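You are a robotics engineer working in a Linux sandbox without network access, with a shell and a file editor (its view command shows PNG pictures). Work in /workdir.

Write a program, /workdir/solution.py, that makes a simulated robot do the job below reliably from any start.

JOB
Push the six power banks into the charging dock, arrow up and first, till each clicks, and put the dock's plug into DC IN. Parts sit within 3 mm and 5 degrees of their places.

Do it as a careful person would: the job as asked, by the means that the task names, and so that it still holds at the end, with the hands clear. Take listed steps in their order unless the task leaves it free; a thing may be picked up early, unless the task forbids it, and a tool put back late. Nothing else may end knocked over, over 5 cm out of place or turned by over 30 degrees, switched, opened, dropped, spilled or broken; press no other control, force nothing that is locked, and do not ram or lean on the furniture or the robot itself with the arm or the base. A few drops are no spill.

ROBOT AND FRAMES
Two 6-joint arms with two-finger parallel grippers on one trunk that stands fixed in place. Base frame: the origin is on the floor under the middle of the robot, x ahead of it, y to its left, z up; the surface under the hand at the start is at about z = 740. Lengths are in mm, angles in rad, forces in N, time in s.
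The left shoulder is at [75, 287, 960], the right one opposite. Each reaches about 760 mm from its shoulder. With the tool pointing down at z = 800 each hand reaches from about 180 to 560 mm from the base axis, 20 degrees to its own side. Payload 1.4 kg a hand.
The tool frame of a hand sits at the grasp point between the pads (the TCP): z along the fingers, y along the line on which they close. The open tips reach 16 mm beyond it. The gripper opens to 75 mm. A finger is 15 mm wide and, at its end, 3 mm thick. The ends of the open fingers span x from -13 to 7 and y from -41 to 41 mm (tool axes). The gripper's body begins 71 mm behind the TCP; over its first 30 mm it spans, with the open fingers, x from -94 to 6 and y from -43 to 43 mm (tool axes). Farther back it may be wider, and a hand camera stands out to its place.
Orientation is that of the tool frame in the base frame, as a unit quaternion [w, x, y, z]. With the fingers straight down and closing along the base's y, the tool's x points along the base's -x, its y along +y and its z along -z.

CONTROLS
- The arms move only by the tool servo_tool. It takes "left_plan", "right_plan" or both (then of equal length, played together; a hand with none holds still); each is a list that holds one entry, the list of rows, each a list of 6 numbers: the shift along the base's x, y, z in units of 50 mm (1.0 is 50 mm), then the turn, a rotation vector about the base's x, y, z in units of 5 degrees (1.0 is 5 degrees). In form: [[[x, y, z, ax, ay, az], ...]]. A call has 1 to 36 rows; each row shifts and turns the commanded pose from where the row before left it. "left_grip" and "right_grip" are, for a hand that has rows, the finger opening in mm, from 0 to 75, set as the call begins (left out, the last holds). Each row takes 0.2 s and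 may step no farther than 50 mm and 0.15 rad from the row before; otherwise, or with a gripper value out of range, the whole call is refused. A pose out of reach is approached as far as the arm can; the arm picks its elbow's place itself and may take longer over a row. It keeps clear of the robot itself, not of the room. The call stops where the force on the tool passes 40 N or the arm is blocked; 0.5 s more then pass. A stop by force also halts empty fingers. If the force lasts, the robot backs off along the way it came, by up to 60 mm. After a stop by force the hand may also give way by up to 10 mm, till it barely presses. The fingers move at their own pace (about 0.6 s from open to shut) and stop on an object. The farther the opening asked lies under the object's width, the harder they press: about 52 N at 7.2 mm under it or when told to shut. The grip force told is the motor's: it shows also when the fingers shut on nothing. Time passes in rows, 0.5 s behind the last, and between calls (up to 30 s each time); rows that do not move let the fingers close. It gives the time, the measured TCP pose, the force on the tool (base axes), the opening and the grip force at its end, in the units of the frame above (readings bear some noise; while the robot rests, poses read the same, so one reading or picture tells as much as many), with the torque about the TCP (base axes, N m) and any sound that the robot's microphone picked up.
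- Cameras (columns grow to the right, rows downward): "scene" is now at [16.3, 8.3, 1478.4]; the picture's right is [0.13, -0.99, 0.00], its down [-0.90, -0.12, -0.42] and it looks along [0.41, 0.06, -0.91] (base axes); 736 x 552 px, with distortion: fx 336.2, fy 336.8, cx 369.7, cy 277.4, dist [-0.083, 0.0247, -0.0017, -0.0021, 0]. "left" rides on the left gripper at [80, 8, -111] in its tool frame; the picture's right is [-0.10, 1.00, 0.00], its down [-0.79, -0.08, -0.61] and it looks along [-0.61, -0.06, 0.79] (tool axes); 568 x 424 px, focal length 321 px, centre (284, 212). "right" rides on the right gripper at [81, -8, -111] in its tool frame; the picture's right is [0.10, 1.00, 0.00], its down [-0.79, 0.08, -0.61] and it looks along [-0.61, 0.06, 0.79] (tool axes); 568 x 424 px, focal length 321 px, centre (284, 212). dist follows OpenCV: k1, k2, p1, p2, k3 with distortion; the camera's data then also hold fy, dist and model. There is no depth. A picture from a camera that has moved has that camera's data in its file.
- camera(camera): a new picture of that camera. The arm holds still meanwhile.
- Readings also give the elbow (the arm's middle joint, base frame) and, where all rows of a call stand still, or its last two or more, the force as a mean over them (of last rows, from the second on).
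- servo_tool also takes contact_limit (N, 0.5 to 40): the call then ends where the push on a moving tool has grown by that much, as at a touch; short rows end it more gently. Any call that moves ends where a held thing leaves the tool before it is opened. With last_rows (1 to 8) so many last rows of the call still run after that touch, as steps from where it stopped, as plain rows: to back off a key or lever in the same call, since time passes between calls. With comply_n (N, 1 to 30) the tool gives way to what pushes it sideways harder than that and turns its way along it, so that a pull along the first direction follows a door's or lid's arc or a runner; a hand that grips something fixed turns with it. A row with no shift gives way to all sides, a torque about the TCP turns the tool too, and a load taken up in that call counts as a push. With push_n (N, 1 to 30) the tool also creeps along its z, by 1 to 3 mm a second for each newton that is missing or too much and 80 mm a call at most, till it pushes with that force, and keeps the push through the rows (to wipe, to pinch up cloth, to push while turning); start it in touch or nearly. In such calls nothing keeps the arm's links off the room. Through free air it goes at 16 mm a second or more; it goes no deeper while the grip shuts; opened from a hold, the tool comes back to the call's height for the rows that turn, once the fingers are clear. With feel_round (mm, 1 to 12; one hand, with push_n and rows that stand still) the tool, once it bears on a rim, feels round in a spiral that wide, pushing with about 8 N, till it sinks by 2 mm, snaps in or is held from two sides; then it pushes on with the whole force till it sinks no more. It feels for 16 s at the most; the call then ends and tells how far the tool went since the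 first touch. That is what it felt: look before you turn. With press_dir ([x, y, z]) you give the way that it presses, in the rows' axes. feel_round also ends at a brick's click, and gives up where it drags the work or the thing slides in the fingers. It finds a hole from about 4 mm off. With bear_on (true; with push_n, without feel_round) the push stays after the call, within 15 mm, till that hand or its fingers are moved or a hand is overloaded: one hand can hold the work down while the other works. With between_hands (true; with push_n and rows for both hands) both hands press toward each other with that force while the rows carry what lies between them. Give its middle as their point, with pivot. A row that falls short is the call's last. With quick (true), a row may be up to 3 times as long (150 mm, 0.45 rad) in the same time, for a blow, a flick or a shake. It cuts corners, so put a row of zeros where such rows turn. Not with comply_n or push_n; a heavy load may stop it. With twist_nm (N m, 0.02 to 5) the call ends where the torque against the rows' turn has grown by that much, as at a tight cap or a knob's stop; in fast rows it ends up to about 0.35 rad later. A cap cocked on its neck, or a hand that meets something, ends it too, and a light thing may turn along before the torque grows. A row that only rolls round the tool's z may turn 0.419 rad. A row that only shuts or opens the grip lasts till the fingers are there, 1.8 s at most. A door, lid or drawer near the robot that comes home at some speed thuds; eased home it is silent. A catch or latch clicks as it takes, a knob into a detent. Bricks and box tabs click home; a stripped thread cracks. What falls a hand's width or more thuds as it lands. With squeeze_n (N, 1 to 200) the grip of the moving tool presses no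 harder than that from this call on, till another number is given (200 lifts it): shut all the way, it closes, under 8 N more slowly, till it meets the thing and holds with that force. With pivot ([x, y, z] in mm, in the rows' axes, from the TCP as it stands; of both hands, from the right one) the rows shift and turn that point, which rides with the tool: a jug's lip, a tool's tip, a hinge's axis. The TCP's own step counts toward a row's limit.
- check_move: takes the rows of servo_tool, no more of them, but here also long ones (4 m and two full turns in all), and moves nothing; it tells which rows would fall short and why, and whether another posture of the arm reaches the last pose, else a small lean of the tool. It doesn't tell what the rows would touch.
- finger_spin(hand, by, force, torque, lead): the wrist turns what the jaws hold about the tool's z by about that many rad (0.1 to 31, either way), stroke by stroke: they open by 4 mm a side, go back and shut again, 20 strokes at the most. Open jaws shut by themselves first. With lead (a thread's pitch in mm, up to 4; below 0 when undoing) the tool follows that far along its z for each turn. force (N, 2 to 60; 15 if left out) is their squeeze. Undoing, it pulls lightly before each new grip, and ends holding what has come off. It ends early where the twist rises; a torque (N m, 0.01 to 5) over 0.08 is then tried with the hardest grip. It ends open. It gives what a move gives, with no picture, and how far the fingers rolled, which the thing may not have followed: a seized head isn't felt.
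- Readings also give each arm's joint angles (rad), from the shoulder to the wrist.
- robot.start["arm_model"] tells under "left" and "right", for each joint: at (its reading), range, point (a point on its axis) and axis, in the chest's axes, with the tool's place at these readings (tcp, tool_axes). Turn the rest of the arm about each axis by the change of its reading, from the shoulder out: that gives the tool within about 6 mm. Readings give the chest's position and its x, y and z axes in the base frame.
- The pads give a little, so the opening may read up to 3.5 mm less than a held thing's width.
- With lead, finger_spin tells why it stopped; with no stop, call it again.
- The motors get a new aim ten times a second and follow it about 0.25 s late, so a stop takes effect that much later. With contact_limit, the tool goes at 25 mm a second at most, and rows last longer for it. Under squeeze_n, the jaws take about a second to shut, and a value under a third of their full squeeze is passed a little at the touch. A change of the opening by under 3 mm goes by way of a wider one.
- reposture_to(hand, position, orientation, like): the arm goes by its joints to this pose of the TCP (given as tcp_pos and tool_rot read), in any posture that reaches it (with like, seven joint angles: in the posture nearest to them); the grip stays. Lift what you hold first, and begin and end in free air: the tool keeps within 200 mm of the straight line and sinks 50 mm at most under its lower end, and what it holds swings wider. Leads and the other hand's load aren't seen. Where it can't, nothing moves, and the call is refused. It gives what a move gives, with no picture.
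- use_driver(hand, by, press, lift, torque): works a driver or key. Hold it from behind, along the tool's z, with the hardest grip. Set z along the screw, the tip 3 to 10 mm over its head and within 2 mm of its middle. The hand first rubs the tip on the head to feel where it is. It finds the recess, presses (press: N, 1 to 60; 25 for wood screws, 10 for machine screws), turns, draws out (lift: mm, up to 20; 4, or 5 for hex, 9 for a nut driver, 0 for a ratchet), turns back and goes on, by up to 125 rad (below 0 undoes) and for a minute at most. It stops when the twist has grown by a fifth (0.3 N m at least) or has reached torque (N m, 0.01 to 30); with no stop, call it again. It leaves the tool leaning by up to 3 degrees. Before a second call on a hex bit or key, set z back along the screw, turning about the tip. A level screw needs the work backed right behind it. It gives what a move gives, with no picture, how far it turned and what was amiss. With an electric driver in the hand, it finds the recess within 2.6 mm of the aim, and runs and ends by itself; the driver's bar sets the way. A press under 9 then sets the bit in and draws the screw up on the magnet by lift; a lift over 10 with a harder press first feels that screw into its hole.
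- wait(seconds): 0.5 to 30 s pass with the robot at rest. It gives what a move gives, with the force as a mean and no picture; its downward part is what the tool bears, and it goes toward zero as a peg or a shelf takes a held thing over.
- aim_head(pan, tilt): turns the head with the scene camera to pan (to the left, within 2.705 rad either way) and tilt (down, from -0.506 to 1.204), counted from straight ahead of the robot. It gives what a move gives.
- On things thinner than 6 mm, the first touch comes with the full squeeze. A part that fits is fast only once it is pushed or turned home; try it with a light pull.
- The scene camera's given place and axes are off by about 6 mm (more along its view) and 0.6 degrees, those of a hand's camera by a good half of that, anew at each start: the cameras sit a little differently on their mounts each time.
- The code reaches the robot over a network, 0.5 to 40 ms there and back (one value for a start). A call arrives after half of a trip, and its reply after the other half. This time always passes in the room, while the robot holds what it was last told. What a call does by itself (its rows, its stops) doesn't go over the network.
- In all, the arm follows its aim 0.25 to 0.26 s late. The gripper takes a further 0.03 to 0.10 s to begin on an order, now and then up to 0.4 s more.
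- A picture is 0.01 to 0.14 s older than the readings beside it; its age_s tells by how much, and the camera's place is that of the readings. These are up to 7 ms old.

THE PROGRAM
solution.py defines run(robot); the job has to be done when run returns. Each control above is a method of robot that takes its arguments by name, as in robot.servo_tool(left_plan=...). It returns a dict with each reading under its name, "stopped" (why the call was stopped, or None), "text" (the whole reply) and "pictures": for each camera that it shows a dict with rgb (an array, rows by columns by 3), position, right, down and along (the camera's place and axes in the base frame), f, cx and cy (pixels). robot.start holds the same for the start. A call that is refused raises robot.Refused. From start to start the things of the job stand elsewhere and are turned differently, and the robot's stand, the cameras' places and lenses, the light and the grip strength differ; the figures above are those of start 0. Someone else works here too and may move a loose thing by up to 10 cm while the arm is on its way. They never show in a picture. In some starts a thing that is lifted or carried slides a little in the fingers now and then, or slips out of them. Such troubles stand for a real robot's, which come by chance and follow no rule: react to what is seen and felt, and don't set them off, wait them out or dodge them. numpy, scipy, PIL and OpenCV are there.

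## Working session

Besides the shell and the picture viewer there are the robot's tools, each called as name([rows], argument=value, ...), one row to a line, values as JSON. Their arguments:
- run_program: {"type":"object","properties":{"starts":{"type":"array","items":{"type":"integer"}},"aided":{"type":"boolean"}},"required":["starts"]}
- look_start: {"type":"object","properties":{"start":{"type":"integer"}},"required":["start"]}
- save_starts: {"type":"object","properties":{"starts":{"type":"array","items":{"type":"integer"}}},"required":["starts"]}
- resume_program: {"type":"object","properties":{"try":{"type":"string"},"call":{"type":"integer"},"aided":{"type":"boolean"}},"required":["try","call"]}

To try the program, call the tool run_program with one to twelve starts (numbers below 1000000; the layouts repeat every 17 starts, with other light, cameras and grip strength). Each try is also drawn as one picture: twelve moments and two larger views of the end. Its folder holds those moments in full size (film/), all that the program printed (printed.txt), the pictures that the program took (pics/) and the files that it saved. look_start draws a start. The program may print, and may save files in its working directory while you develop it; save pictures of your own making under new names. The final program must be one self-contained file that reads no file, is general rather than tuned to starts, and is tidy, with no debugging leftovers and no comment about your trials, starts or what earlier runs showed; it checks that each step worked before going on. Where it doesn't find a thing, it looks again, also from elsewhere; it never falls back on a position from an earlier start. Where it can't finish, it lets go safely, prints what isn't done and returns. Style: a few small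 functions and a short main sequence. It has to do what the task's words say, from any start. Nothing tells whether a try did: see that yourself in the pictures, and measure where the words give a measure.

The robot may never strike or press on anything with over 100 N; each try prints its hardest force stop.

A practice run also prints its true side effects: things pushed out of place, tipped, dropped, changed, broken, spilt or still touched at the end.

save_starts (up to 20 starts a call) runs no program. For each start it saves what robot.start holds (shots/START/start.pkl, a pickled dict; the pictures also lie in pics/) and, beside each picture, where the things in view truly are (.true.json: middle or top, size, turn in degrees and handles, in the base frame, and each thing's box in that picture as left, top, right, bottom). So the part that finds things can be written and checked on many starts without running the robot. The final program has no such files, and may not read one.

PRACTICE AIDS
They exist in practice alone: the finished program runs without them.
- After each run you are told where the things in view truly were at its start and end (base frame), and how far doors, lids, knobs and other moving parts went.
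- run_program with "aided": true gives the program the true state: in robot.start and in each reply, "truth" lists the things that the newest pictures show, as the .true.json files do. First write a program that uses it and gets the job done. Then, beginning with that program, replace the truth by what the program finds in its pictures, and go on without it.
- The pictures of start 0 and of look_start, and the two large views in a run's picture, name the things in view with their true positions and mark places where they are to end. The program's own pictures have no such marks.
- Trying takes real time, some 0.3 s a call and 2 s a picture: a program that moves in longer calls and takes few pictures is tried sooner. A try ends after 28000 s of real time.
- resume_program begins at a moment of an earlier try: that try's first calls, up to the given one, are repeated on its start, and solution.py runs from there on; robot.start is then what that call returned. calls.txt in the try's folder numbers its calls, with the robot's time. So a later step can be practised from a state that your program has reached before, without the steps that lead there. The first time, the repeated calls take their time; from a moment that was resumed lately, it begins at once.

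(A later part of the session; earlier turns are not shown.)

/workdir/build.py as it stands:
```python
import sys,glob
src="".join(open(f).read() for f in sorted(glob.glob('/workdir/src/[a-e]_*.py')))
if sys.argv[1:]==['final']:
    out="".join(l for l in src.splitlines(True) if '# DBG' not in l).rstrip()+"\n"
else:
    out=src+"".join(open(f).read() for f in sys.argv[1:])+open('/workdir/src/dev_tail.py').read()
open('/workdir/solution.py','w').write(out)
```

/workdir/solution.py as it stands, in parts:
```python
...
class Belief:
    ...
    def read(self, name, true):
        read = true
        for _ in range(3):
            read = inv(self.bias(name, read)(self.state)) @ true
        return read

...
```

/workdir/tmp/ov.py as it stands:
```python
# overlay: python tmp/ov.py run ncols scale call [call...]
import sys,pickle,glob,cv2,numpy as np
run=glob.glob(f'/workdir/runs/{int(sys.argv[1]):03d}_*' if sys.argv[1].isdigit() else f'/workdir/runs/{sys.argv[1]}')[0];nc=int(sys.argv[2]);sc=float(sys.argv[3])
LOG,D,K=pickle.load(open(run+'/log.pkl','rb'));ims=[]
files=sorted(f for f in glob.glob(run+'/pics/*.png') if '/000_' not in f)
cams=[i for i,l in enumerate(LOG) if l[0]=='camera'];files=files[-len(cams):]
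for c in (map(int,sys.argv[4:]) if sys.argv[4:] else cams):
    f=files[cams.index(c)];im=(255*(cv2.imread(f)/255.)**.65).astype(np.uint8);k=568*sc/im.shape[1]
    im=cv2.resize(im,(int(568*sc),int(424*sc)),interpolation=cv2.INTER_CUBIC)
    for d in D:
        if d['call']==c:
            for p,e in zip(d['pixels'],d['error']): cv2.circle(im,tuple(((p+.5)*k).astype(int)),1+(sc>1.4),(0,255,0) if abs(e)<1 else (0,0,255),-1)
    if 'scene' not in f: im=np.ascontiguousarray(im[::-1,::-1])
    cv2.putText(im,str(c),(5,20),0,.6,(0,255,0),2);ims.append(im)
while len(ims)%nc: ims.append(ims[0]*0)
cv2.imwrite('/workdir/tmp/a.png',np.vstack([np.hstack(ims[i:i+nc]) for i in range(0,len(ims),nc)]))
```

```bash
cd /workdir && cat src/d_job.py
```

```text
# ---------------------------------------------------------------- looking

# How far a thing may be from a guess at its pose, if it lies flat and if it need not.
FLAT, LOOSELY = (20, 20, 0.7, 0.2, 0.2, 10), (6, 6, 6, 6, 6, 6)


def park(hand):
    hand.go(frame(170, 520 * hand.side, 1020) @ stance(0, 40 * hand.side), margin=12 if hand.taught else 30, gap=75)


def find(table, view, part, near):
    """The loose parts of this kind that a view shows on the table, best first."""
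    camera = table.belief.camera(view)(table.belief.state)
    hidden = [table.dock_box()] + [(thing.pose, thing.part.size) for thing in table.things if thing.socket]
    poses = spot_parts(*ground_map(view, camera, part, (*near[:2], TABLE_Z + part.size[2] - 2), hidden), part)
    places = [put(inv(table.belief.dock()), pose[:3, 3]) - JACK for pose in poses]
    return [pose for pose, place in zip(poses, places) if part is BANK or (place[0] < 150 and norm(place) < 310)]


def head_view(robot):
    return View("scene", robot.camera(camera="scene")["pictures"]["scene"])


def look_down(hands, place, height):
    """Look at a place on the table with the hand that can do it best; returns that hand and its view."""
    tilt, yaw = grid([0, 10, 20], np.arange(-120, 121, 15)).T
    tools = frame(*place[:2], TABLE_Z) @ stance(tilt, yaw) @ frame(15, 0, -height)
    ease = np.array([np.minimum(hand.slack(tools, 75, hand.table.boxes()), 30) for hand in hands])
    k, j = np.unravel_index((ease - 0.3 * tilt - 0.03 * np.abs(yaw)).argmax(), ease.shape)
    hands[k].go(tools[j], margin=25)
    view = hands[k].look()
    see_dock(hands[k], view)
    return hands[k], view


def overviews(robot, table, hands):
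    """Views of the table: the head's first, then, for as long as more are asked for, some from elsewhere."""
    yield head_view(robot)
    for pan, tilt in ((0.5, 1.1), (-0.4, 1.1), (0.1, 0.85), (0.1, 1.2)):
        robot.aim_head(pan=pan, tilt=tilt)
        view = head_view(robot)
        robot.aim_head(pan=robot.start["head pan, tilt"][0], tilt=robot.start["head pan, tilt"][1])
        yield view
    if hands[0].taught:
        for place in ((-50, -180, 0), (-170, -120, 0), (-170, 120, 0), (-30, 230, 0)):
            hand, view = look_down(hands, put(table.belief.dock(), place), 200)
            park(hand)
            yield view


def note_loose(table, view, part, count):
    """Add the parts that a view shows to those that are known, up to count."""
    belief = table.belief
    for pose in find(table, view, part, (400, 50) if part is BANK else put(belief.dock(), JACK)):
        known = table.loose(part)
        if len(known) < count and all(norm((pose - thing.pose)[:3, 3]) > 35 for thing in known):
            sight = belief.sight(view, lambda state: pose, match_part(part), (3, 2), (10, 10, 0.5, 0.1, 0.1, 6))
            if sight.share > 0.3:
                table.things.append(Thing(part, pose @ sight.pose))


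def note_patches(table, view, count):
    """Add orange patches that nothing known accounts for to the loose banks, up to count, and return them."""
    camera = table.belief.camera(view)(table.belief.state)
    poses = spot_patches(*ground_map(view, camera, BANK, (400, 50, TABLE_Z + 28), table.boxes()[1:]))
    say("patches", [twist(pose)[[0, 1, 5]].round() for pose in poses])  # DBG
    patches = [Thing(BANK, pose) for pose in poses[:count - len(table.loose(BANK))]]
    table.things += patches
    return patches


def survey(robot, table, hands, part):
    """With the arms out of the way, find the dock and the loose parts; look again if some of one kind are missing.

    Returns the things that are mere guesses.
    """
    for hand in hands:
        park(hand)
    belief, table.things = table.belief, [thing for thing in table.things if thing.socket]
    counts = {kind.name: sum(s.part is kind and not table.fitted(s) for s in SOCKETS) for kind in (BANK, PLUG)}
    for k, view in enumerate(overviews(robot, table, hands)):
        if belief.first_dock is None:
            belief.first_dock = spot_dock(view)
            if belief.first_dock is None:
                continue
            belief.adopt(belief.sight(view, belief.dock, match_label, (6, 3)), 0.4)
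        for kind in (BANK, PLUG):
            note_loose(table, view, kind, counts[kind.name])
        patches = note_patches(table, view, counts[BANK.name]) if part is BANK and k == 0 else []
        say("survey", counts, [twist(t.pose)[[0, 1, 5]].round().astype(int).tolist() for t in table.things if not t.socket])  # DBG
        if patches or len(table.loose(part)) == counts[part.name]:
            return patches
    if belief.first_dock is None:
        raise Setback("the dock is not in sight")
    return []


def inspect(robot, hands, thing):
    """Measure a thing in doubt from close by. A bank may lean on something or lie on another."""
    table, belief, (part, guess, _) = hands[0].table, hands[0].belief, thing
    head, (hand, close) = head_view(robot), look_down(hands, guess[:3, 3], 150)
    if part is BANK:
        poses = [search_bank([head, close], [belief.camera(view)(belief.state) for view in (head, close)], guess[:3, 3])]
    else:
        poses = find(table, close, part, guess[:3, 3])
    seen = None
    for pose in poses[:1]:
        sight = belief.sight(close, lambda state: pose, match_close(part), (12, 6, 3, 3), LOOSELY if part is BANK else FLAT)
        say("inspect", sight.share, twist(pose).round(), twist(pose @ sight.pose).round())  # DBG
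        if sight.share > 0.3:
            seen = Thing(part, pose @ sight.pose)
            flat = frame(*seen.pose[:2, 3], TABLE_Z + part.size[2] / 2, rz=heading(seen.pose))
            seen = Thing(part, flat if lies_flat(seen) else seen.pose @ frame(z=3))
    table.replace(thing, seen or thing)
    park(hand)


def see_dock(hand, view, hint=None):
    """Refine the belief from the marks on the dock's face."""
    sight = hand.belief.sight(view, hand.belief.dock, match_face, (7, 4, 3), hint=hint)
    return hand.belief.adopt(sight, 0.09 if hand.taught else 0.25)


def blank_orange(hand, view, without=None):
    """Blank the slots with their strips, and the other banks, whose edges would mislead."""
    table, camera = hand.table, inv(hand.belief.camera(view)(hand.belief.state))
    for slot in SLOTS:
        view.cover(view.chroma, camera @ hand.belief.dock() @ frame(*slot + [0, 0, 2]), np.array([1, 60, 28]), np.nan)
    for thing in table.things:
        if thing.part is BANK and thing is not without:
            hidden = BANK.depth * (thing.socket is not None)
            view.cover(view.chroma, camera @ thing.pose @ frame(-hidden / 2), BANK.size + (6 - hidden, 3, 3), np.nan)


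def teach(hand):
    """Learn how the arm truly stands from views of the dock's face."""
    belief = hand.belief
    x, y, z, tilt = grid([-260, -150, -105], np.arange(-400, 401, 25), [170, 200], [12, 25]).T
    seen = 0
    for best_y, best_tilt in ((70, 12), (-70, 25), (0, 25), (140, 25)):
        tools = belief.dock() @ frame(x, y, z) @ stance(tilt, np.degrees(np.arctan2(-y, 60 - x)))
        cost = np.abs(y - best_y) + 8 * np.abs(tilt - best_tilt) + z - 2 * x
        cost += 100 * np.maximum(12 - hand.slack(tools, 75, hand.table.boxes()), 0)
        hand.go(tools[cost.argmin()], margin=30)
        view = hand.look()
        guess = inv(belief.camera(view)(belief.state)) @ belief.dock()
        seen += (seen > 0 and see_dock(hand, view)) or see_dock(hand, view, search_dock(view, guess))
        if seen == 2:
            break
    hand.taught = seen > 0
    park(hand)
    if not hand.taught:
        raise Setback(f"the {hand.name} hand's camera doesn't find the dock")


def see_lying(hand, view, thing):
    """The thing as the hand's camera finds it on the table now."""
    belief, (part, last, _) = hand.belief, thing
    if lies_flat(thing):
        spotted = [pose for pose in find(hand.table, view, part, last[:2, 3])
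                   if distance(pose, last) < 70 and norm((pose - last)[:3, 3]) < 30]
        guesses, match, spread = spotted[:1] + [last], match_part(part), FLAT
    else:
        guesses, match, spread = [last], match_close(part), LOOSELY
    for pose in guesses:
        sight = belief.sight(view, lambda state: pose, match, (10, 5, 3), spread)
        say("lying", sight.share, len(guesses), twist(inv(last) @ pose @ sight.pose))  # DBG
        if belief.adopt(sight, 0.5 if spread is FLAT and pose is last else 0.35):
            return Thing(part, pose @ sight.pose)
    raise Setback(f"the {part.name} does not lie as it seemed to")


def see_fitted(hand, view, thing):
    """The bank as the hand's camera finds it in its slot now, or else as it was left there."""
    table, (part, _, socket) = hand.table, thing
    blank_orange(hand, view, without=thing)

    def sight_at(depth):
        return depth, hand.belief.sight(view, lambda state: table.entering(socket, depth, state), match_close(part, depth),
                                        (10, 5, 3), (6, 0.4, 1, 0.3, 1.2, 0.4))

    depth, sight = max(map(sight_at, (25, 35, 45, 55, 65)), key=lambda pair: pair[1].share)
    say("fitted", sight.share, depth + twist(sight.pose)[0], twist(sight.pose))  # DBG
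    if hand.belief.adopt(sight, 0.35):
        return Thing(part, table.entering(socket, depth) @ sight.pose, socket)
    return thing


def see_held(hand, view):
    """Measure how the load sits between the fingers, where it may have slid or swung."""
    belief, (part, last, _) = hand.belief, hand.load
    tool = belief.bias(hand.name, hand.read)
    blank_orange(hand, view)
    for swing in (0, 8, -8, 16, -16, 26, -26, 40, -40):
        grip = frame(*PAD, ry=swing) @ frame(*-PAD) @ last
        sight = belief.sight(view, lambda state: tool(state) @ hand.read @ grip, match_close(part), (12, 6, 3, 3),
                             (4, 1.5, 2, 2, 4, 2))
        say("held", sight.share, swing, twist(sight.pose))  # DBG
        if belief.adopt(sight, 0.36):
            hand.load = Thing(part, grip @ sight.pose)
            return True
    return False


def see_arrow(hand, view):
    """Whether the held bank shows its arrow on top and at its leading end."""
    camera = hand.belief.camera(view)(hand.belief.state)
    return len(match_marks(view, inv(camera) @ hand.pose() @ hand.load.pose, 3, BANK_MARKS[:1]).points) > 0


# ---------------------------------------------------------------- steps

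def hover(hand, thing, grasp, height):
    """Bring the open fingers over a thing and return it as it is seen from there."""
    belief = hand.belief
    hand.go(frame(z=height) @ thing.pose @ grasp.taking, gap=thing.part.opening)
    view, tool = hand.look(), belief.bias(hand.name, hand.read)
    belief.adopt(belief.sight(view, lambda state: tool(state) @ hand.read, match_fingertips(hand.gap), (24, 4)), 1)
    see_dock(hand, view)
    seen = (see_fitted if thing.socket else see_lying)(hand, view, thing)
    hand.table.replace(thing, seen)
    return seen


def take(plan):
    """Close the fingers on a thing, looking at it on the way down."""
    _, hand, thing, grasp, _ = plan
    table, part = hand.table, thing.part
    if not thing.socket and hand.slack(frame(z=[70]) @ thing.pose @ grasp.taking, 75, table.boxes())[0] > 4:
        thing = hover(hand, thing, grasp, 70)
    thing = hover(hand, thing, grasp, 28)
    goal = thing.pose @ grasp.taking
    if hand.slack(goal[None], part.opening, table.boxes(without=thing))[0] < 0:
        raise Setback(f"there is no room for the hand at the {part.name}")
    hand.move(frame(z=22) @ goal)
    hand.move(goal, pace=5, contact_limit=14)
    say("down", twist(inv(goal) @ hand.pose()))  # DBG
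    if (hand.pose() - goal)[2, 3] > 4:
        raise Setback(f"the fingers don't get down round the {part.name}")
    hand.grip(0)
    say("gap", hand.gap)  # DBG
    excess = hand.gap - part.size[1]
    if excess < 3.5:
        table.replace(thing)
    if abs(excess) > 3.5:
        hand.grip(part.opening)
        raise Setback(f"the fingers don't hold the {part.name} squarely")
    hand.load, hand.source, hand.clicked = Thing(part, inv(grasp.holding)), thing, False


def lift(hand):
    hand.move(frame(z=34) @ hand.pose(), pace=8)
    see_held(hand, hand.look())


def release(hand, socket=None):
    """Open the fingers and draw them back from the load, which stays in a socket or on the table."""
    part, grip, _ = hand.load
    hand.table.things.append(Thing(part, hand.pose() @ grip, socket))
    if socket and hand.clicked:
        hand.table.done.add(socket.name)
    hand.load = None
    hand.grip(part.size[1] + 13)
    hand.move(frame(z=18) @ hand.pose() @ frame(z=-18), pace=10)


def put_down(hand, spot):
    hand.go(hand.carrying(frame(z=22) @ spot))
    see_held(hand, hand.look())
    hand.move(hand.carrying(frame(z=12) @ spot), hand.carrying(frame(z=-1.5) @ spot), pace=5, contact_limit=10)
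    release(hand)


def drag(plan):
    _, hand, thing, grasp, spot = plan
    touch = thing.pose @ grasp.taking
    hand.go(frame(z=45) @ touch, gap=0)
    hand.move(frame(z=-5) @ touch, pace=5, contact_limit=8)
    say("touch", twist(inv(thing.pose) @ hand.pose() @ frame(z=16)))  # DBG
    here = hand.pose()
    hand.move(here, here, here, frame(*(spot - thing.pose)[:3, 3]) @ here, pace=4, touching=True, push_n=6)
    say("dragged", twist(inv(spot) @ hand.pose() @ frame(z=16)))  # DBG
    hand.move(frame(z=35) @ hand.pose(), pace=10)


def nose(hand, socket):
    """Where the load's nose is, and how it is turned, counted from the socket's mouth."""
    reach = socket.part.nose
    return twist(inv(hand.table.entering(socket, reach)) @ hand.pose() @ hand.load.pose @ frame(reach))


def slide(hand, socket, *depths, rise=0., **options):
    """Move the load along the socket's axis."""
    poses = [hand.carrying(frame(z=rise) @ hand.table.entering(socket, depth)) for depth in depths]
    reply = hand.move(*poses, touching=depths[-1] > 0, **options)
    say("slide", depths, nose(hand, socket), reply[hand.name + "_ft_force"])  # DBG


def press(hand, socket, force):
    """Push the load home with a slight wiggle and ease off. The aim allows for how the soft joints bend."""
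    mouth, rows = hand.table.entering(socket, socket.part.nose), np.arange(36)
    ramp = np.interp(rows, [-1, 9, 30, 34], [0, 1, 1, 0])
    way = np.interp(rows, [12, 28], [0, np.clip(socket.part.depth - nose(hand, socket)[0], 5, 10)])
    phase, wiggle = np.radians(60) * rows, 2 * np.minimum(2 * ramp, 1)
    forces = np.c_[force * ramp, wiggle * np.sin(phase), wiggle * np.cos(phase)] @ mouth[:3, :3].T
    axes, points, _ = linkage(hand.pose(), hand.side)
    angles = torques(axes, points, mouth[:3, 3], forces) / STIFFNESS[:, None]
    tools = bent(axes, points, angles) @ frame(*np.outer(mouth[:3, 0], way)) @ hand.pose()
    reply = hand.servo(hand.belief.read(hand.name, tools), touching=True, contact_limit=28)
    say("press", force, nose(hand, socket), reply[hand.name + "_ft_force"], (reply["stopped"] or "")[:18])  # DBG


def align(hand, socket, rise, within):
    """Bring the load's nose close before the socket's mouth, and make sure of it by a look."""
    def aligned():
        off = nose(hand, socket)
        return off[0] > -7 and np.abs(off[1:3] - (0, rise)).max() < within and np.abs(off[3:]).max() < 1.5

    for attempt in range(20):
        if attempt % 5 == 0 or aligned():
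            view = hand.look()
            seen = see_dock(hand, view) and (socket.part is PLUG or see_held(hand, view) and see_arrow(hand, view))
            say("align", seen, nose(hand, socket))  # DBG
            if seen and aligned():
                return
        slide(hand, socket, -14, -4, rise=rise, pace=5)
        if norm(nose(hand, socket)[1:3] - (0, rise)) > 8:
            break
    raise Setback(f"the {socket.part.name} can't be lined up with {socket.name}")


def enter(hand, socket):
    """Get the bank's nose into the slot."""
    hand.go(hand.carrying(hand.table.entering(socket, -15)))
    for _ in range(4):
        align(hand, socket, 1, 1.1)
        slide(hand, socket, 16, rise=1, pace=3, contact_limit=12)
        if nose(hand, socket)[0] > 9:
            return
        slide(hand, socket, -12, pace=5)
    raise Setback(f"the {socket.part.name} doesn't go into {socket.name}")


def push(hand, socket):
    """Push the bank in till it clicks, or as far as there is room for the hand."""
    table, depths = hand.table, np.arange(20, BANK.depth + 1)
    room = hand.slack(hand.carrying(table.entering(socket, depths)), hand.gap + 10, table.boxes())
    if room[-1] < 1.5:
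        return slide(hand, socket, depths[room > 3].max(initial=PART_WAY - 4), rise=1, pace=4, contact_limit=15)
    for force in (9, 12, 14):
        slide(hand, socket, BANK.depth - 5, rise=1, pace=5, contact_limit=15)
        press(hand, socket, force)
        if hand.clicked:
            return


def plug_in(hand, socket):
    """Set the barrel into the jack, which the plug hides but for a first look from below, and press it home."""
    hand.go(hand.carrying(frame(z=-11) @ hand.table.entering(socket, -15)))
    for rise in (1, 2, 0, 1.5, 3, -1):
        align(hand, socket, rise, 0.8)
        slide(hand, socket, 5, rise=rise, pace=2)
        for force in (10, 13):
            if abs(nose(hand, socket)[2] - 1) < 4:
                press(hand, socket, force)
        if hand.clicked:
            return
        slide(hand, socket, -12, rise=nose(hand, socket)[2], pace=4)
    raise Setback(f"the plug doesn't go into {socket.name}")


def next_plan(robot, hands, socket):
    """The next move toward a filled socket, with the other hand out of the way."""
    table = hands[0].table
    thing = table.fitted(socket)
    if not thing:
        doubtful = survey(robot, table, hands, socket.part) or [
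            thing for thing in table.loose(socket.part) for plan in table.tried[-1:]
            if norm((thing.pose - plan.thing.pose)[:2, 3]) < 45]
        for thing in doubtful:
            inspect(robot, hands, thing)
        return choose(hands, socket)
    seated = table.entering(socket, socket.part.depth)
    plan = best(best_grasp(hand, thing, room_on_table(hand, thing, thing.pose, room_at(hand, thing, [seated])))
                for hand in hands)
    if plan.hand is None:
        raise Setback(f"no hand has room at {socket.name}")
    for hand in hands:
        if hand is not plan.hand:
            park(hand)
    return plan


def carry_out(plan, socket):
    hand = plan.hand
    if plan.grasp.holding is None:
        return drag(plan)
    take(plan)
    if not plan.thing.socket:
        lift(hand)
        if plan.spot is not None:
            return put_down(hand, plan.spot)
        (enter if socket.part is BANK else plug_in)(hand, socket)
    if socket.part is BANK:
        push(hand, socket)
    release(hand, socket)


def advance(robot, hands, socket):
    """One move: bring a part within reach, put it into the socket, or push it home."""
    plan, tried = next_plan(robot, hands, socket), hands[0].table.tried
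    say("PLAN", socket.name, plan.hand.name, plan.score, twist(plan.thing.pose)[[0, 1, 5]].round(), "drag" if plan.grasp.holding is None else "grasp", twist(plan.grasp.taking @ frame(*PAD) @ inv(stance(0))).round(), plan.spot is not None and twist(plan.spot)[[0, 1, 5]].round())  # DBG
    tried.append(plan)
    carry_out(plan, socket)
    tried.pop()


def depth_in(hand, socket):
    """How deep the load's nose is in the socket; minus infinity if it is nowhere before its mouth."""
    off = nose(hand, socket)
    return off[0] if norm(off[1:3]) < 20 else -np.inf


def recover(hand, socket, failures):
    """After a setback, leave a load in its socket or on a free spot, and draw the hand clear."""
    if hand.load and (hand.clicked or depth_in(hand, socket) > (30 if hand.holds() else 10)):
        return release(hand, socket)
    if not hand.holds():
        hand.load = None
        return hand.move(frame(z=25 * (hand.pose()[2, 3] < 880)) @ hand.pose(), pace=8)
    if depth_in(hand, socket) > -10:
        slide(hand, socket, -15, rise=nose(hand, socket)[2], pace=5)
    spots = [hand.source.pose] * (hand.source.socket is None) + free_spots(hand.table, hand.source)
    spots = [spot for spot in spots if hand.slack(hand.carrying(spot[None]), hand.gap + 10, hand.table.boxes()) > 0]
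    if len(spots) <= failures:
        raise Setback("there is no free spot within reach")
    put_down(hand, spots[failures])


def let_go(hand, socket):
    """As a last resort, lower the load till it rests on something, and leave it there."""
    if hand.holds():
        height = (hand.pose() @ hand.load.pose)[2, 3] - hand.load.part.size[2] / 2 - TABLE_Z
        hand.move(frame(z=-height) @ hand.pose(), pace=4, contact_limit=8)
        release(hand, socket if depth_in(hand, socket) > 10 else None)


def attempt(robot, step, *arguments):
    """Run a step and tell whether it went through."""
    try:
        step(*arguments)
        return True
    except (Setback, robot.Refused, ValueError, IndexError, cv2.error) as setback:
        say("SETBACK", step.__name__, setback, "" if isinstance(setback, Setback) else traceback.format_exc())  # DBG
        print(f"{step.__name__}: {setback}")
        return False


def fill(robot, table, hands, socket):
    """Work on a socket till its part has clicked home, or till there have been too many setbacks."""
    table.tried, setbacks = [], 0
    for _ in range(20):
        if socket.name in table.done or setbacks == 10:
            return
        if not attempt(robot, advance, robot, hands, socket):
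            setbacks += 1
            for hand in hands:
                if not any(attempt(robot, recover, hand, socket, failures) for failures in range(3)):
                    attempt(robot, let_go, hand, socket)
                hand.load = None


def run(robot):
    table = Table()
    hands = [Hand(robot, name, table) for name in SIDES]
    if any(attempt(robot, survey, robot, table, hands, BANK) for _ in range(2)):
        ready = [hand for hand in hands if any(attempt(robot, teach, hand) for _ in range(2))]
        for socket in SOCKETS if ready else []:
            fill(robot, table, ready, socket)
    for hand in hands:
        attempt(robot, park, hand)
    robot.camera(camera="scene")  # DBG
    missing = [socket.name for socket in SOCKETS if socket.name not in table.done]
    print("Not done: " + ", ".join(missing) if missing else "All six power banks and the plug have clicked home.")
```

```bash
cd /workdir && cat src/dev_tail.py; cat tmp/dev5.py; cat tmp/sum.py; cat tmp/ed.py; cat tmp/nt.sh
```

```text
# ---- dev wrapper
import pickle, traceback, time
np.set_printoptions(precision=2, suppress=True, linewidth=200)
DEBUG, LOG, NOTES = [], [], []


def say(*a):
    NOTES.append(f"[{len(LOG) - 1}] " + " ".join(f"{x:.2f}" if isinstance(x, float) else str(x) for x in a))


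class Logged:
    def __init__(self, robot):
        self.robot, self.start, self.Refused = robot, robot.start, robot.Refused
        LOG.append(("start", {}, robot.start))

    def __getattr__(self, name):
        def call(**k):
            r = getattr(self.robot, name)(**k)
            for d in DEBUG:
                d.setdefault("call", len(LOG) - 1)
            LOG.append((name, k, {a: b for a, b in r.items() if a != "pictures" or name == "camera"}))
            if r.get("stopped"):
                say("STOP", r["stopped"][:110])
            if r.get("heard"):
                say("HEARD", r["heard"])
            return r
        return call


_run = globals().get("dev_run") or run


def run(robot):
    try:
        _run(Logged(robot))
    except Exception:
        say(traceback.format_exc())
        print(traceback.format_exc()[-600:])
    finally:
        for d in DEBUG:
            d.setdefault("call", len(LOG) - 1)
        light = [dict(call=d["call"], kind=d["kind"], seen=d["seen"], jump=d["jump"], error=d["error"],
                      pixels=d["m"].pixels, points=d["m"].points, sought=d["m"].sought) for d in DEBUG]
        for _, _, r in LOG[1:]:
            for p in r.get("pictures", {}).values():
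                p.pop("rgb", None)
        pickle.dump((LOG, light, KEEP), open("log.pkl", "wb"))
        open("notes.txt", "w").write("\n".join(NOTES) + "\n")


KEEP = {}


# dev only: let things fall on purpose to practise the recovery
DROPS = {"slot 2": "other", "slot 4": "front", "slot 6": "front", "DC IN": "front"}
R2 = np.random.default_rng()


def dropping(step):
    def wrapped(hand, socket):
        kind, table = DROPS.pop(socket.name, None), hand.table
        if kind is None:
            return step(hand, socket)
        pose = table.entering(socket, -R2.uniform(6, 30))
        if kind == "other":
            here = hand.pose() @ hand.load.pose
            poses = [frame(*(t.pose - here)[:2, 3] + R2.normal(size=2) * 22, 20) @ here for t in table.loose(BANK) for _ in range(4)]
            poses = [p for p in poses if hand.slack(hand.carrying(p[None]), 65, table.boxes())[0] > 5]
            pose = poses[0] if poses else pose
        hand.go(hand.carrying(pose))
        say("INJECT", kind, twist(pose).round())
        part, hand.load = hand.load.part, None
        hand.grip(part.size[1] + 15)
        raise Setback("dropped on purpose")
    return wrapped


enter, plug_in = dropping(enter), dropping(plug_in)
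# python tmp/sum.py RUNNO : one compact line of events per start
import sys,glob,re
for d in sorted(glob.glob(f'/workdir/runs/{int(sys.argv[1]):03d}_*')):
    out=[];n={}
    for l in open(d+'/notes.txt'):
        m=re.match(r'\[(\d+)\] (\w+) ?(.*)',l)
        if not m: out.append(l.strip()[:80]);continue
        c,k,r=m.groups()
        if k=='PLAN':
            w=r.replace('slot ','').replace('DC IN','P').split();out.append(f"| {w[0]}{w[1][0]}@{c}"+('D' if 'drag' in r else '' if r.endswith('False') else '>'))
        elif k=='SETBACK': out.append(f'!{c}:'+r.replace('advance ','').replace('the power bank ','')[:45])
        elif k=='HEARD': out.append('*' if r=='snap' else f'<{r[:25]}>')
        elif k=='STOP': out.append('c' if 'as much as' in r else 'SLIP' if 'left the tool' in r else f'STOP{c}:'+r[28:60])
        elif k=='press': out.append('p')
        elif k=='align': out.append('a' if 'True' in r else 'A?')
        elif k=='held' and float(r.split()[0])<.36: out.append('h')
        elif k=='Traceback': out.append('TRACEBACK')
    print(d.split('/')[-1],re.sub(r'(?<=\b[aph*c]) (?=[aph*c]( |$))','',' '.join(out)).replace(' |','|')[:900])
def sub(f,a,b,n=1):
    s=open(f).read();assert s.count(a)==n,(f,a,s.count(a));open(f,'w').write(s.replace(a,b))
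A,B,C,D=('/workdir/src/'+x for x in('a_geometry.py','b_vision.py','c_motion.py','d_job.py'))
#!/bin/bash
# nt.sh RUNGLOB [grep pattern]
for d in /workdir/runs/$1*; do echo "== $d"; sed -e 's/np.True_/T/g;s/np.False_/F/g;s/True/T/g;s/False/F/g;s/np.float64//g;s/stopped in row.*as much as was asked.*/contact/;s/  */ /g;s/\[ /[/g;s/ \]/]/g' $d/notes.txt | grep -E "${2:-.}" | cut -c1-${3:-170}; done
```

```bash
cd /workdir && python build.py tmp/dev5.py && python -c "import ast;ast.parse(open('solution.py').read())"
```

```text
(no output)
```

run_program(starts=[61,62,63,66])

```text
start 61: the program ran to its end; ended at 762 s after 322 calls; force stops 0; side effects: none; picture: runs/023_start61/film.png
truly, at the start (base frame, mm): rental power bank middle [494.0, 261.0, 749.0], turned -98.0 degrees; rental power bank middle [587.0, 355.0, 749.0], turned -112.0 degrees; rental power bank middle [368.0, 166.0, 749.0], turned -63.0 degrees; rental power bank middle [318.0, 325.0, 749.0], turned -81.0 degrees; rental power bank middle [382.0, -87.0, 749.0], turned -18.0 degrees; rental power bank middle [275.0, -46.0, 749.0], turned -147.0 degrees; dock plug middle [462.0, -261.0, 747.0], turned -93.0 degrees; dock cord middle [475.0, -352.0, 743.0]
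truly, at the end (base frame, mm): rental power bank middle [471.0, -56.0, 774.0], turned -90.0 degrees; rental power bank middle [471.0, 100.0, 822.0], turned -90.0 degrees; rental power bank middle [471.0, 22.0, 774.0], turned -90.0 degrees; rental power bank middle [471.0, -56.0, 822.0], turned -90.0 degrees; rental power bank middle [471.0, 100.0, 774.0], turned -90.0 degrees; rental power bank middle [471.0, 22.0, 822.0], turned -90.0 degrees; dock plug middle [446.0, -122.0, 798.0], turned -91.0 degrees
advance: dropped on purpose
advance: dropped on purpose
advance: the power bank does not lie as it seemed to
advance: dropped on purpose
advance: dropped on purpose
advance: the plug does not lie as it seemed to
advance: the plug does not lie as it seemed to
advance: the plug does not lie as it seemed to
advance: the plug does not lie as it seemed to
All six power banks and the plug have clicked home.

start 62: the program ran to its end; ended at 1341 s after 483 calls; force stops 0; side effects: none; picture: runs/023_start62/film.png
truly, at the start (base frame, mm): rental power bank middle [538.0, 130.0, 749.0], turned -120.0 degrees; rental power bank middle [591.0, 255.0, 749.0], turned -115.0 degrees; rental power bank middle [285.0, 61.0, 749.0], turned -82.0 degrees; rental power bank middle [394.0, 272.0, 749.0], turned -130.0 degrees; rental power bank middle [363.0, -92.0, 749.0], turned -5.0 degrees; rental power bank middle [309.0, -294.0, 749.0], turned -172.0 degrees; dock plug middle [466.0, -394.0, 747.0], turned -97.0 degrees
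truly, at the end (base frame, mm): rental power bank middle [471.0, 0.0, 774.0], turned -90.0 degrees; rental power bank middle [471.0, -156.0, 774.0], turned -90.0 degrees; rental power bank middle [471.0, 0.0, 822.0], turned -90.0 degrees; rental power bank middle [471.0, -156.0, 822.0], turned -90.0 degrees; rental power bank middle [471.0, -78.0, 822.0], turned -90.0 degrees; rental power bank middle [471.0, -78.0, 774.0], turned -90.0 degrees; dock plug middle [445.0, -222.0, 799.0], turned -90.0 degrees
advance: dropped on purpose
advance: the power bank does not lie as it seemed to
advance: the power bank does not lie as it seemed to
advance: dropped on purpose
advance: the power bank does not lie as it seemed to
advance: the power bank does not lie as it seemed to
advance: the power bank does not lie as it seemed to
advance: the power bank does not lie as it seemed to
advance: the power bank does not lie as it seemed to
advance: dropped on purpose
advance: the power bank does not lie as it seemed to
advance: dropped on purpose
advance: the plug does not lie as it seemed to
advance: the plug does not lie as it seemed to
All six power banks and the plug have clicked home.

start 63: the program ran to its end; ended at 2235 s after 593 calls; force stops 0; side effects: none; picture: runs/023_start63/film.png
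truly, at the start (base frame, mm): rental power bank middle [470.0, 187.0, 749.0], turned -102.0 degrees; rental power bank middle [474.0, 344.0, 749.0], turned -86.0 degrees; rental power bank middle [297.0, 105.0, 749.0], turned -72.0 degrees; rental power bank middle [300.0, 249.0, 749.0], turned -90.0 degrees; rental power bank middle [352.0, -31.0, 749.0], turned -30.0 degrees; rental power bank middle [345.0, -236.0, 749.0], turned -153.0 degrees; dock plug middle [428.0, -329.0, 747.0], turned -84.0 degrees; dock cord middle [467.0, -417.0, 743.0]
truly, at the end (base frame, mm): rental power bank middle [480.0, 398.0, 749.0], turned -86.0 degrees; rental power bank middle [474.0, 343.0, 749.0], turned -87.0 degrees; rental power bank middle [471.0, -106.0, 774.0], turned -90.0 degrees; rental power bank middle [352.0, -97.0, 749.0], turned -65.0 degrees; rental power bank middle [471.0, 50.0, 774.0], turned -90.0 degrees; rental power bank middle [471.0, -28.0, 774.0], turned -90.0 degrees; dock plug middle [445.0, -172.0, 799.0], turned -90.0 degrees; dock cord middle [487.0, -324.0, 752.0]
advance: dropped on purpose
advance: dropped on purpose
advance: the power bank does not lie as it seemed to
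advance: the power bank does not lie as it seemed to
advance: the power bank does not lie as it seemed to
advance: the power bank does not lie as it seemed to
advance: the power bank does not lie as it seemed to
advance: the power bank does not lie as it seemed to
advance: the power bank does not lie as it seemed to
advance: the power bank does not lie as it seemed to
advance: the power bank does not lie as it seemed to
advance: the power bank does not lie as it seemed to
advance: the power bank does not lie as it seemed to
advance: the power bank does not lie as it seemed to
advance: the power bank does not lie as it seemed to
advance: the power bank does not lie as it seemed to
advance: the power bank does not lie as it seemed to
advance: the power bank does not lie as it seemed to
advance: the power bank does not lie as it seemed to
advance: the power bank does not lie as it seemed to
advance: the power bank does not lie as it seemed to
advance: the power bank does not lie as it seemed to
advance: the power bank does not lie as it seemed to
advance: the power bank does not lie as it seemed to
advance: the power bank does not lie as it seemed to
advance: the power bank does not lie as it seemed to
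advance: the power bank does not lie as it seemed to
advance: dropped on purpose
advance: the power bank does not lie as it seemed to
advance: the power bank does not lie as it seemed to
advance: the power bank does not lie as it seemed to
advance: dropped on purpose
Not done: slot 4, slot 5, slot 6

start 66: the program ran to its end; ended at 884 s after 357 calls; force stops 0; side effects: none; picture: runs/023_start66/film.png
truly, at the start (base frame, mm): rental power bank middle [511.0, 183.0, 749.0], turned -68.0 degrees; rental power bank middle [567.0, 301.0, 749.0], turned -135.0 degrees; rental power bank middle [345.0, 96.0, 749.0], turned -42.0 degrees; rental power bank middle [372.0, 243.0, 749.0], turned -127.0 degrees; rental power bank middle [378.0, -37.0, 749.0], turned -25.0 degrees; rental power bank middle [366.0, -170.0, 749.0], turned 166.0 degrees; dock plug middle [462.0, -280.0, 747.0], turned -93.0 degrees
truly, at the end (base frame, mm): rental power bank middle [471.0, -106.0, 822.0], turned -90.0 degrees; rental power bank middle [471.0, 50.0, 822.0], turned -90.0 degrees; rental power bank middle [471.0, -106.0, 774.0], turned -90.0 degrees; rental power bank middle [471.0, -28.0, 822.0], turned -90.0 degrees; rental power bank middle [471.0, 50.0, 774.0], turned -90.0 degrees; rental power bank middle [471.0, -28.0, 774.0], turned -90.0 degrees; dock plug middle [445.0, -172.0, 799.0], turned -90.0 degrees; dock cord middle [485.0, -330.0, 752.0]
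advance: the power bank does not lie as it seemed to
advance: dropped on purpose
advance: dropped on purpose
advance: dropped on purpose
advance: the power bank does not lie as it seemed to
advance: dropped on purpose
All six power banks and the plug have clicked home.
```

```bash
cd /workdir; python tmp/sum.py 23; tmp/nt.sh 023_start63 "PLAN|SETBACK|INJECT|inspect|lying|patches|survey" 150 | head -120
```

```text
023_start61 | 1r@16 aaa* p| 2l@40 !51:dropped on purpose | 2l@60 aa| 2r@78 * p| 3l@90 aa* p| 4l@112 !123:dropped on purpose | 4r@128 !130:does not lie as it seemed to | 4l@139 aa| 4r@157 * p| 5l@169 aaa| 5l@189 * p| 6l@201 !212:dropped on purpose | 6r@217 aa* p| Pr@238 !249:dropped on purpose | Pr@254 !256:the plug does not lie as it seemed to | Pr@265> !267:the plug does not lie as it seemed to | Pl@272 !276:the plug does not lie as it seemed to | Pr@288> !290:the plug does not lie as it seemed to | Pl@295 aaaa* pp
023_start62 | 1l@16 aa* p| 2r@37 !48:dropped on purpose | 2l@57 aa* p| 3l@83 !87:does not lie as it seemed to | 3l@92 aaac* p| 4l@119 !121:does not lie as it seemed to | 4r@130>| 4r@151 !162:dropped on purpose | 4l@171 aaa* p| 5l@199> hhhhhhhhhhhhhhhhhh| 5l@216> !218:does not lie as it seemed to | 5r@227> !229:does not lie as it seemed to | 5l@238> !240:does not lie as it seemed to | 5r@249> hhhhhhhhhhhhhhhhhh| 5r@270> !272:does not lie as it seemed to | 5l@281D c| 5l@292> !294:does not lie as it seemed to | 5r@303 aacaa* p| 6r@331 !342:dropped on purpose | 6l@347 !349:does not lie as it seemed to | 6r@358 aacpcpc* p| Pr@383 !394:dropped on purpose | Pr@399 !403:the plug does not lie as it seemed to | Pr@412> !414:the plug does not lie as it seemed to | Pr@419D c| Pr@426D c| Pr@433 hhaa A? aaaapaaaap* p
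023_start63 | 1r@16 aa* p| 2l@37 !48:dropped on purpose | 2r@53 aa* p| 3l@76>| 3l@93 aa| 3l@112 * p| 4l@124>| 4l@141 <thud> !152:dropped on purpose | 4l@157> !159:does not lie as it seemed to | 4l@168> !170:does not lie as it seemed to | 4r@179> !183:does not lie as it seemed to | 4r@192> !194:does not lie as it seemed to | 4l@203D c| 4r@214> !216:does not lie as it seemed to | 4r@225> !227:does not lie as it seemed to | 4r@236> !238:does not lie as it seemed to | 4l@247> !249:does not lie as it seemed to | 4l@258D c| 4r@269> !271:does not lie as it seemed to | 5l@276 !278:does not lie as it seemed to | 5r@287> !291:does not lie as it seemed to | 5r@300> !302:does not lie as it seemed to | 5l@311> !315:does not lie as it seemed to | 5r@324> !326:does not lie as it seemed to | 5l@335D c| 5l@346> !349:does not lie as it seemed to | 5l@359> hhhhhhhhhhhhhhhhhh| 5l@377 !379:does not lie as it seemed to |
023_start66 | 1r@16 !20:does not lie as it seemed to | 1r@25 aa* p| 2l@46 !57:dropped on purpose | 2l@62 aaa* p| 3l@89 aa* p| 4l@115 !126:dropped on purpose | 4r@131 aaa| 4r@152 * p| 5l@164> hhhhhhhhhhhhhhhhhh| 5l@181 aa* p| 6l@206 !217:dropped on purpose | 6r@222 !224:does not lie as it seemed to | 6l@233 aa| 6l@254 * p| Pr@266 !277:dropped on purpose | Pr@282> chhhhhhhhhc| Pr@299 aaappaaappaaappaaaap* p
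== /workdir/runs/023_start63
[3] patches []
[3] survey {'power bank': 6, 'plug': 1} [[353, -242, -63], [361, -34, 57], [308, 103, 18], [484, 184, -12], [488, 343, 4], [311, 248, -1], [429, -332,
[16] patches []
[16] survey {'power bank': 6, 'plug': 1} [[342, -246, -64], [353, -39, 57], [299, 98, 17], [476, 178, -13], [304, 244, -1], [481, 337, 4], [417, -339,
[16] PLAN slot 1 right 10.95 [353. -39. 57.] grasp [-35. 0. 3. 0. -42. 0.] F
[18] lying 0.86 2 [1.81 -0.73 0.03 0.02 0.04 1.47]
[20] lying 0.84 2 [-0.05 0.19 0.18 -0.06 0.04 0.07]
[37] patches []
[37] survey {'power bank': 5, 'plug': 1} [[340, -248, -64], [473, 177, -12], [302, 243, 0], [479, 335, 4], [297, 97, 17], [416, -341, 6]]
[37] PLAN slot 2 left 10.95 [473. 177. -12.] grasp [-35. 0. 3. 0. -42. 0.] F
[39] lying 0.88 2 [5.17 -4.1 -0.4 -0.02 -0.01 -1.42]
[41] lying 0.84 2 [-0.56 0.02 0.42 -0.01 0.06 -0.07]
[47] INJECT other [470. 378. 798. 0. 1. -13.]
[48] SETBACK advance dropped on purpose 
[53] patches []
[53] survey {'power bank': 5, 'plug': 1} [[340, -249, -63], [304, 241, -1], [299, 96, 17], [482, 333, 2], [488, 387, 4], [417, -342, 6]]
[53] PLAN slot 2 right 10.95 [340. -249. -63.] grasp [-35. 0. 3. 0. -42. 0.] F
[55] lying 0.87 2 [-0.11 -0.33 0.02 -0.05 -0.06 -1.2]
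[57] lying 0.81 2 [-0.37 -0.09 0.2 0.01 0.04 -0.01]
[76] patches []
[76] survey {'power bank': 4, 'plug': 1} [[305, 243, -1], [299, 97, 17], [482, 334, 2], [489, 388, 3], [416, -341, 6]]
[76] PLAN slot 3 left 6 [299. 97. 17.] grasp [30. 0. 3. 0. -32. 0.] [369. 115. -1.]
[78] lying 0.78 1 [2. -1.34 0.05 -0. 0. -0.06]
[80] lying 0.83 2 [-1.18 0.15 0.18 -0.01 0.02 0.18]
[93] patches []
[93] survey {'power bank': 4, 'plug': 1} [[368, 115, -1], [304, 243, -1], [488, 389, 3], [481, 334, 2], [417, -341, 6]]
[93] PLAN slot 3 left 9.11 [368. 115. -1.] grasp [-28. 0. 3. 0. -32. 0.] F
[95] lying 0.94 2 [3.79 -1.47 -0.16 -0.01 0.03 -0.78]
[97] lying 0.93 2 [-0.34 -0.03 0.32 0. 0. 0.13]
[112] PLAN slot 3 left 7.95 [454. -117. -1.] grasp [-35. 0. 3. 0. -42. 0.] F
[124] patches []
[124] survey {'power bank': 3, 'plug': 1} [[304, 244, -1], [482, 336, 4], [489, 390, 4], [416, -339, 6]]
[124] PLAN slot 4 left 6 [304. 244. -1.] grasp [30. 0. 2. 0. -28. 0.] [369. 151. -1.]
[126] lying 0.78 1 [3.69 -1.74 -0.17 0.01 0.01 -0.95]
[128] lying 0.86 2 [0.21 -0.01 -0.08 -0.02 0. -0.01]
[141] patches []
[141] survey {'power bank': 3, 'plug': 1} [[367, 154, -1], [482, 337, 4], [489, 391, 4], [415, -339, 6]]
[141] PLAN slot 4 left 11.05 [367. 154. -1.] grasp [-40. 0. 2. 0. -25. 0.] F
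[143] lying 0.94 2 [3.27 -1.37 -0.38 -0. -0.01 -0.54]
[145] lying 0.86 2 [0.17 -0.01 0.42 -0.01 0.07 -0.03]
[151] INJECT front [398. 41. 823. 0. 0. -1.]
[152] SETBACK advance dropped on purpose 
[157] patches [array([428., 117., 90.])]
[157] survey {'power bank': 3, 'plug': 1} [[482, 337, 2], [364, 102, -167], [489, 391, 4], [415, -339, 6]]
[157] PLAN slot 4 left 6 [364. 102. -167.] grasp [0. 0. 3. 49. -0. 173.] [369. 117. 49.]
[159] lying 0.00 2 [5.71 6.89 0. -0. 0. 10.92]
[159] lying 0.40 2 [-4.94 1.09 -0.11 -0. -0.01 -0.28]
[159] SETBACK advance the power bank does not lie as it seemed to 
[164] patches [array([428., 117., 90.])]
[164] survey {'power bank': 3, 'plug': 1} [[482, 337, 3], [364, 102, -167], [489, 391, 4], [415, -339, 6]]
[167] inspect 0.15 [373. 100. 739. 70. -25. -161.] [374. 102. 739. 68. -26. -161.]
[168] PLAN slot 4 left 5.40 [364. 102. -167.] grasp [-10. 0. 3. 54. -0. 172.] [368. 117. 49.]
[170] lying 0.42 1 [-11.64 1.39 -0.21 -0. -0.01 -0.08]
[170] SETBACK advance the power bank does not lie as it seemed to 
[175] patches [array([427., 117., 90.])]
[175] survey {'power bank': 3, 'plug': 1} [[482, 336, 1], [364, 102, -167], [489, 391, 4], [416, -339, 6]]
[178] inspect 0.14 [373. 100. 740. 70. -28. -162.] [373. 101. 740. 69. -29. -160.]
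[179] PLAN slot 4 right 4.05 [364. 102. -167.] grasp [0. 0. 3. 49. -0. 173.] [326. 13. -51.]
[181] lying 0.38 2 [4.32 0.64 0. -0. 0. -0.09]
[183] lying 0.21 2 [14.74 -0.6 0.37 -0. 0.02 -0.33]
[183] lying 0.19 2 [17.47 -0.52 0.4 -0. 0.02 -0.03]
[183] SETBACK advance the power bank does not lie as it seemed to 
[188] patches [array([428., 117., 90.])]
[188] survey {'power bank': 3, 'plug': 1} [[482, 337, 2], [364, 102, -167], [489, 391, 4], [416, -339, 6]]
[191] inspect 0.13 [371. 100. 743. 57. -30. -165.] [373. 102. 739. 56. -33. -163.]
[192] PLAN slot 4 right 1.90 [364. 102. -167.] grasp [-10. 0. 3. 54. -0. 172.] [325. -57. -51.]
[194] lying 0.39 1 [3.33 0.67 0.06 -0. 0. -0.18]
[194] SETBACK advance the power bank does not lie as it seemed to 
[199] patches [array([428., 117., 90.])]
[199] survey {'power bank': 3, 'plug': 1} [[482, 337, 2], [364, 102, -167], [489, 391, 3], [414, -339, 6]]
[202] inspect 0.13 [372. 100. 739. 55. -29. -167.] [372. 101. 738. 53. -30. -164.]
[203] PLAN slot 4 left 26.76 [364. 102. -167.] drag [2. 1. 15. 0. 0. 20.] [329. 66. -167.]
[210] patches [array([406., 94., 104.])]
[210] survey {'power bank': 3, 'plug': 1} [[482, 337, 3], [344, 75, -165], [489, 391, 4], [415, -339, 6]]
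[213] inspect 0.12 [341. 79. 766. 44. 41. -143.] [344. 75. 763. 40. 51. -142.]
[214] PLAN slot 4 right 5.15 [344. 75. -165.] grasp [-40. 0. 3. 49. -0. 173.] [328. 83. -26.]
[216] lying 0.27 1 [-2.6 1.13 -0.04 0. -0. -0.41]
[216] SETBACK advance the power bank does not lie as it seemed to 
[221] patches [array([406., 94., 104.])]
[221] survey {'power bank': 3, 'plug': 1} [[344, 75, -165], [482, 337, 2], [489, 390, 3], [415, -339, 6]]
[224] inspect 0.12 [341. 78. 757. 39. 39. -151.] [343. 74. 754. 30. 44. -150.]
[225] PLAN slot 4 right 4.85 [344. 75. -165.] grasp [-20. 0. 3. 49. -0. 173.] [328. 82. -51.]
[227] lying 0.39 1 [7.68 0.08 0.11 -0. 0. -0.85]
[227] SETBACK advance the power bank does not lie as it seemed to 
[232] patches [array([406., 94., 104.])]
[232] survey {'power bank': 3, 'plug': 1} [[344, 75, -165], [482, 337, 4], [489, 390, 3], [414, -339, 6]]
[235] inspect 0.14 [350. 73. 740. 59. -30. -164.] [350. 75. 740. 58. -31. -161.]
[236] PLAN slot 4 right 2.30 [344. 75. -165.] grasp [-10. 0. 2. 44. -0. 175.] [328. 82. -51.]
[238] lying 0.48 1 [-3.04 0.88 -0.07 0. -0.01 -0.69]
[238] SETBACK advance the power bank does not lie as it seemed to 
[243] patches [array([406., 94., 106.])]
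[243] survey {'power bank': 3, 'plug': 1} [[344, 75, -165], [482, 337, 2], [489, 390, 3], [416, -339, 6]]
[246] inspect 0.15 [346. 78. 750. 57. 35. -141.] [347. 74. 751. 56. 34. -143.]
[247] PLAN slot 4 left 0.90 [344. 75. -165.] grasp [10. 0. 3. 54. -0. 172.] [328. 82. 49.]
[249] lying 0.00 2 [8.77 1.76 0. 0. 0. 8.78]
[249] lying 0.40 2 [-1.13 0.62 -0.02 -0. 0. -0.67]
[249] SETBACK advance the power bank does not lie as it seemed to 
[254] patches [array([406., 94., 104.])]
[254] survey {'power bank': 3, 'plug': 1} [[482, 337, 4], [344, 75, -165], [489, 390, 3], [415, -339, 6]]
[257] inspect 0.11 [352. 73. 738. 71. -26. -160.] [351. 75. 739. 71. -26. -159.]
[258] PLAN slot 4 left 36.98 [344. 75. -165.] drag [2. 1. 15. 0. 0. 20.] [325. 29. -165.]
[265] patches [array([393., 69., 117.])]
[265] survey {'power bank': 3, 'plug': 1} [[333, 42, -159], [482, 337, 4], [489, 390, 3], [415, -339, 6]]
[268] inspect 0.12 [335. 37. 747. 44. -36. -152.] [335. 41. 744. 39. -39. -155.]
[269] PLAN slot 4 right 5.75 [333. 42. -159.] grasp [0. 0. 2. 38. -0. 176.] [327. 47. -51.]
[271] lying 0.00 2 [8.9 0.91 0.01 -0. 0. 9.3]
[271] lying 0.40 2 [-3.17 0.85 -0.04 0. 0. 0.31]
[271] SETBACK advance the power bank does not lie as it seemed to 
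[276] patches [array([393., 68., 108.])]
[276] survey {'power bank': 3, 'plug': 1} [[333, 42, -159], [481, 337, 4], [489, 391, 4], [414, -339, 6]]
[276] PLAN slot 5 left 1.46 [333. 42. -159.] grasp [-28. 0. -0. 0. 0. 0.] F
[278] lying 0.34 2 [-2.17 -0.44 -0.03 -0. -0. -0.3]
[278] lying 0.33 2 [-3.56 -0.49 -0.01 0. -0. -0.33]
[278] SETBACK advance the power bank does not lie as it seemed to 
[283] patches [array([394., 68., 112.])]
[283] survey {'power bank': 3, 'plug': 1} [[333, 42, -160], [482, 337, 4], [489, 391, 4], [415, -339, 6]]
[286] inspect 0.11 [339. 45. 739. 42. 27. -140.] [341. 41. 739. 39. 26. -138.]
[287] PLAN slot 5 right 6 [333. 42. -160.] grasp [0. 0. 3. 49. -0. 173.] [327. 47. -51.]
[289] lying 0.40 2 [1.63 0.9 0.08 -0. -0. 0.68]
```

```bash
cd /workdir && ls runs/023_start63/pics | head -60 | tr '\n' ' '; python tmp/ov.py 023_start63 3 0.9 157 159 167 181 183 216
```

```text
000_left.json 000_left.png 000_right.json 000_right.png 000_scene.json 000_scene.png 004_scene.json 004_scene.png 007_left.json 007_left.png 009_left.json 009_left.png 013_right.json 013_right.png 016_right.json 016_right.png 021_scene.json 021_scene.png 024_right.json 024_right.png 026_right.json 026_right.png 032_right.json 032_right.png 035_right.json 035_right.png 037_right.json 037_right.png 048_scene.json 048_scene.png 051_left.json 051_left.png 053_left.json 053_left.png 059_left.json 059_left.png 068_scene.json 068_scene.png 070_right.json 070_right.png 073_right.json 073_right.png 079_right.json 079_right.png 081_right.json 081_right.png 086_right.json 086_right.png 096_scene.json 096_scene.png 099_left.json 099_left.png 101_left.json 101_left.png 106_left.json 106_left.png 109_left.json 109_left.png 116_scene.json 116_scene.png 
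```

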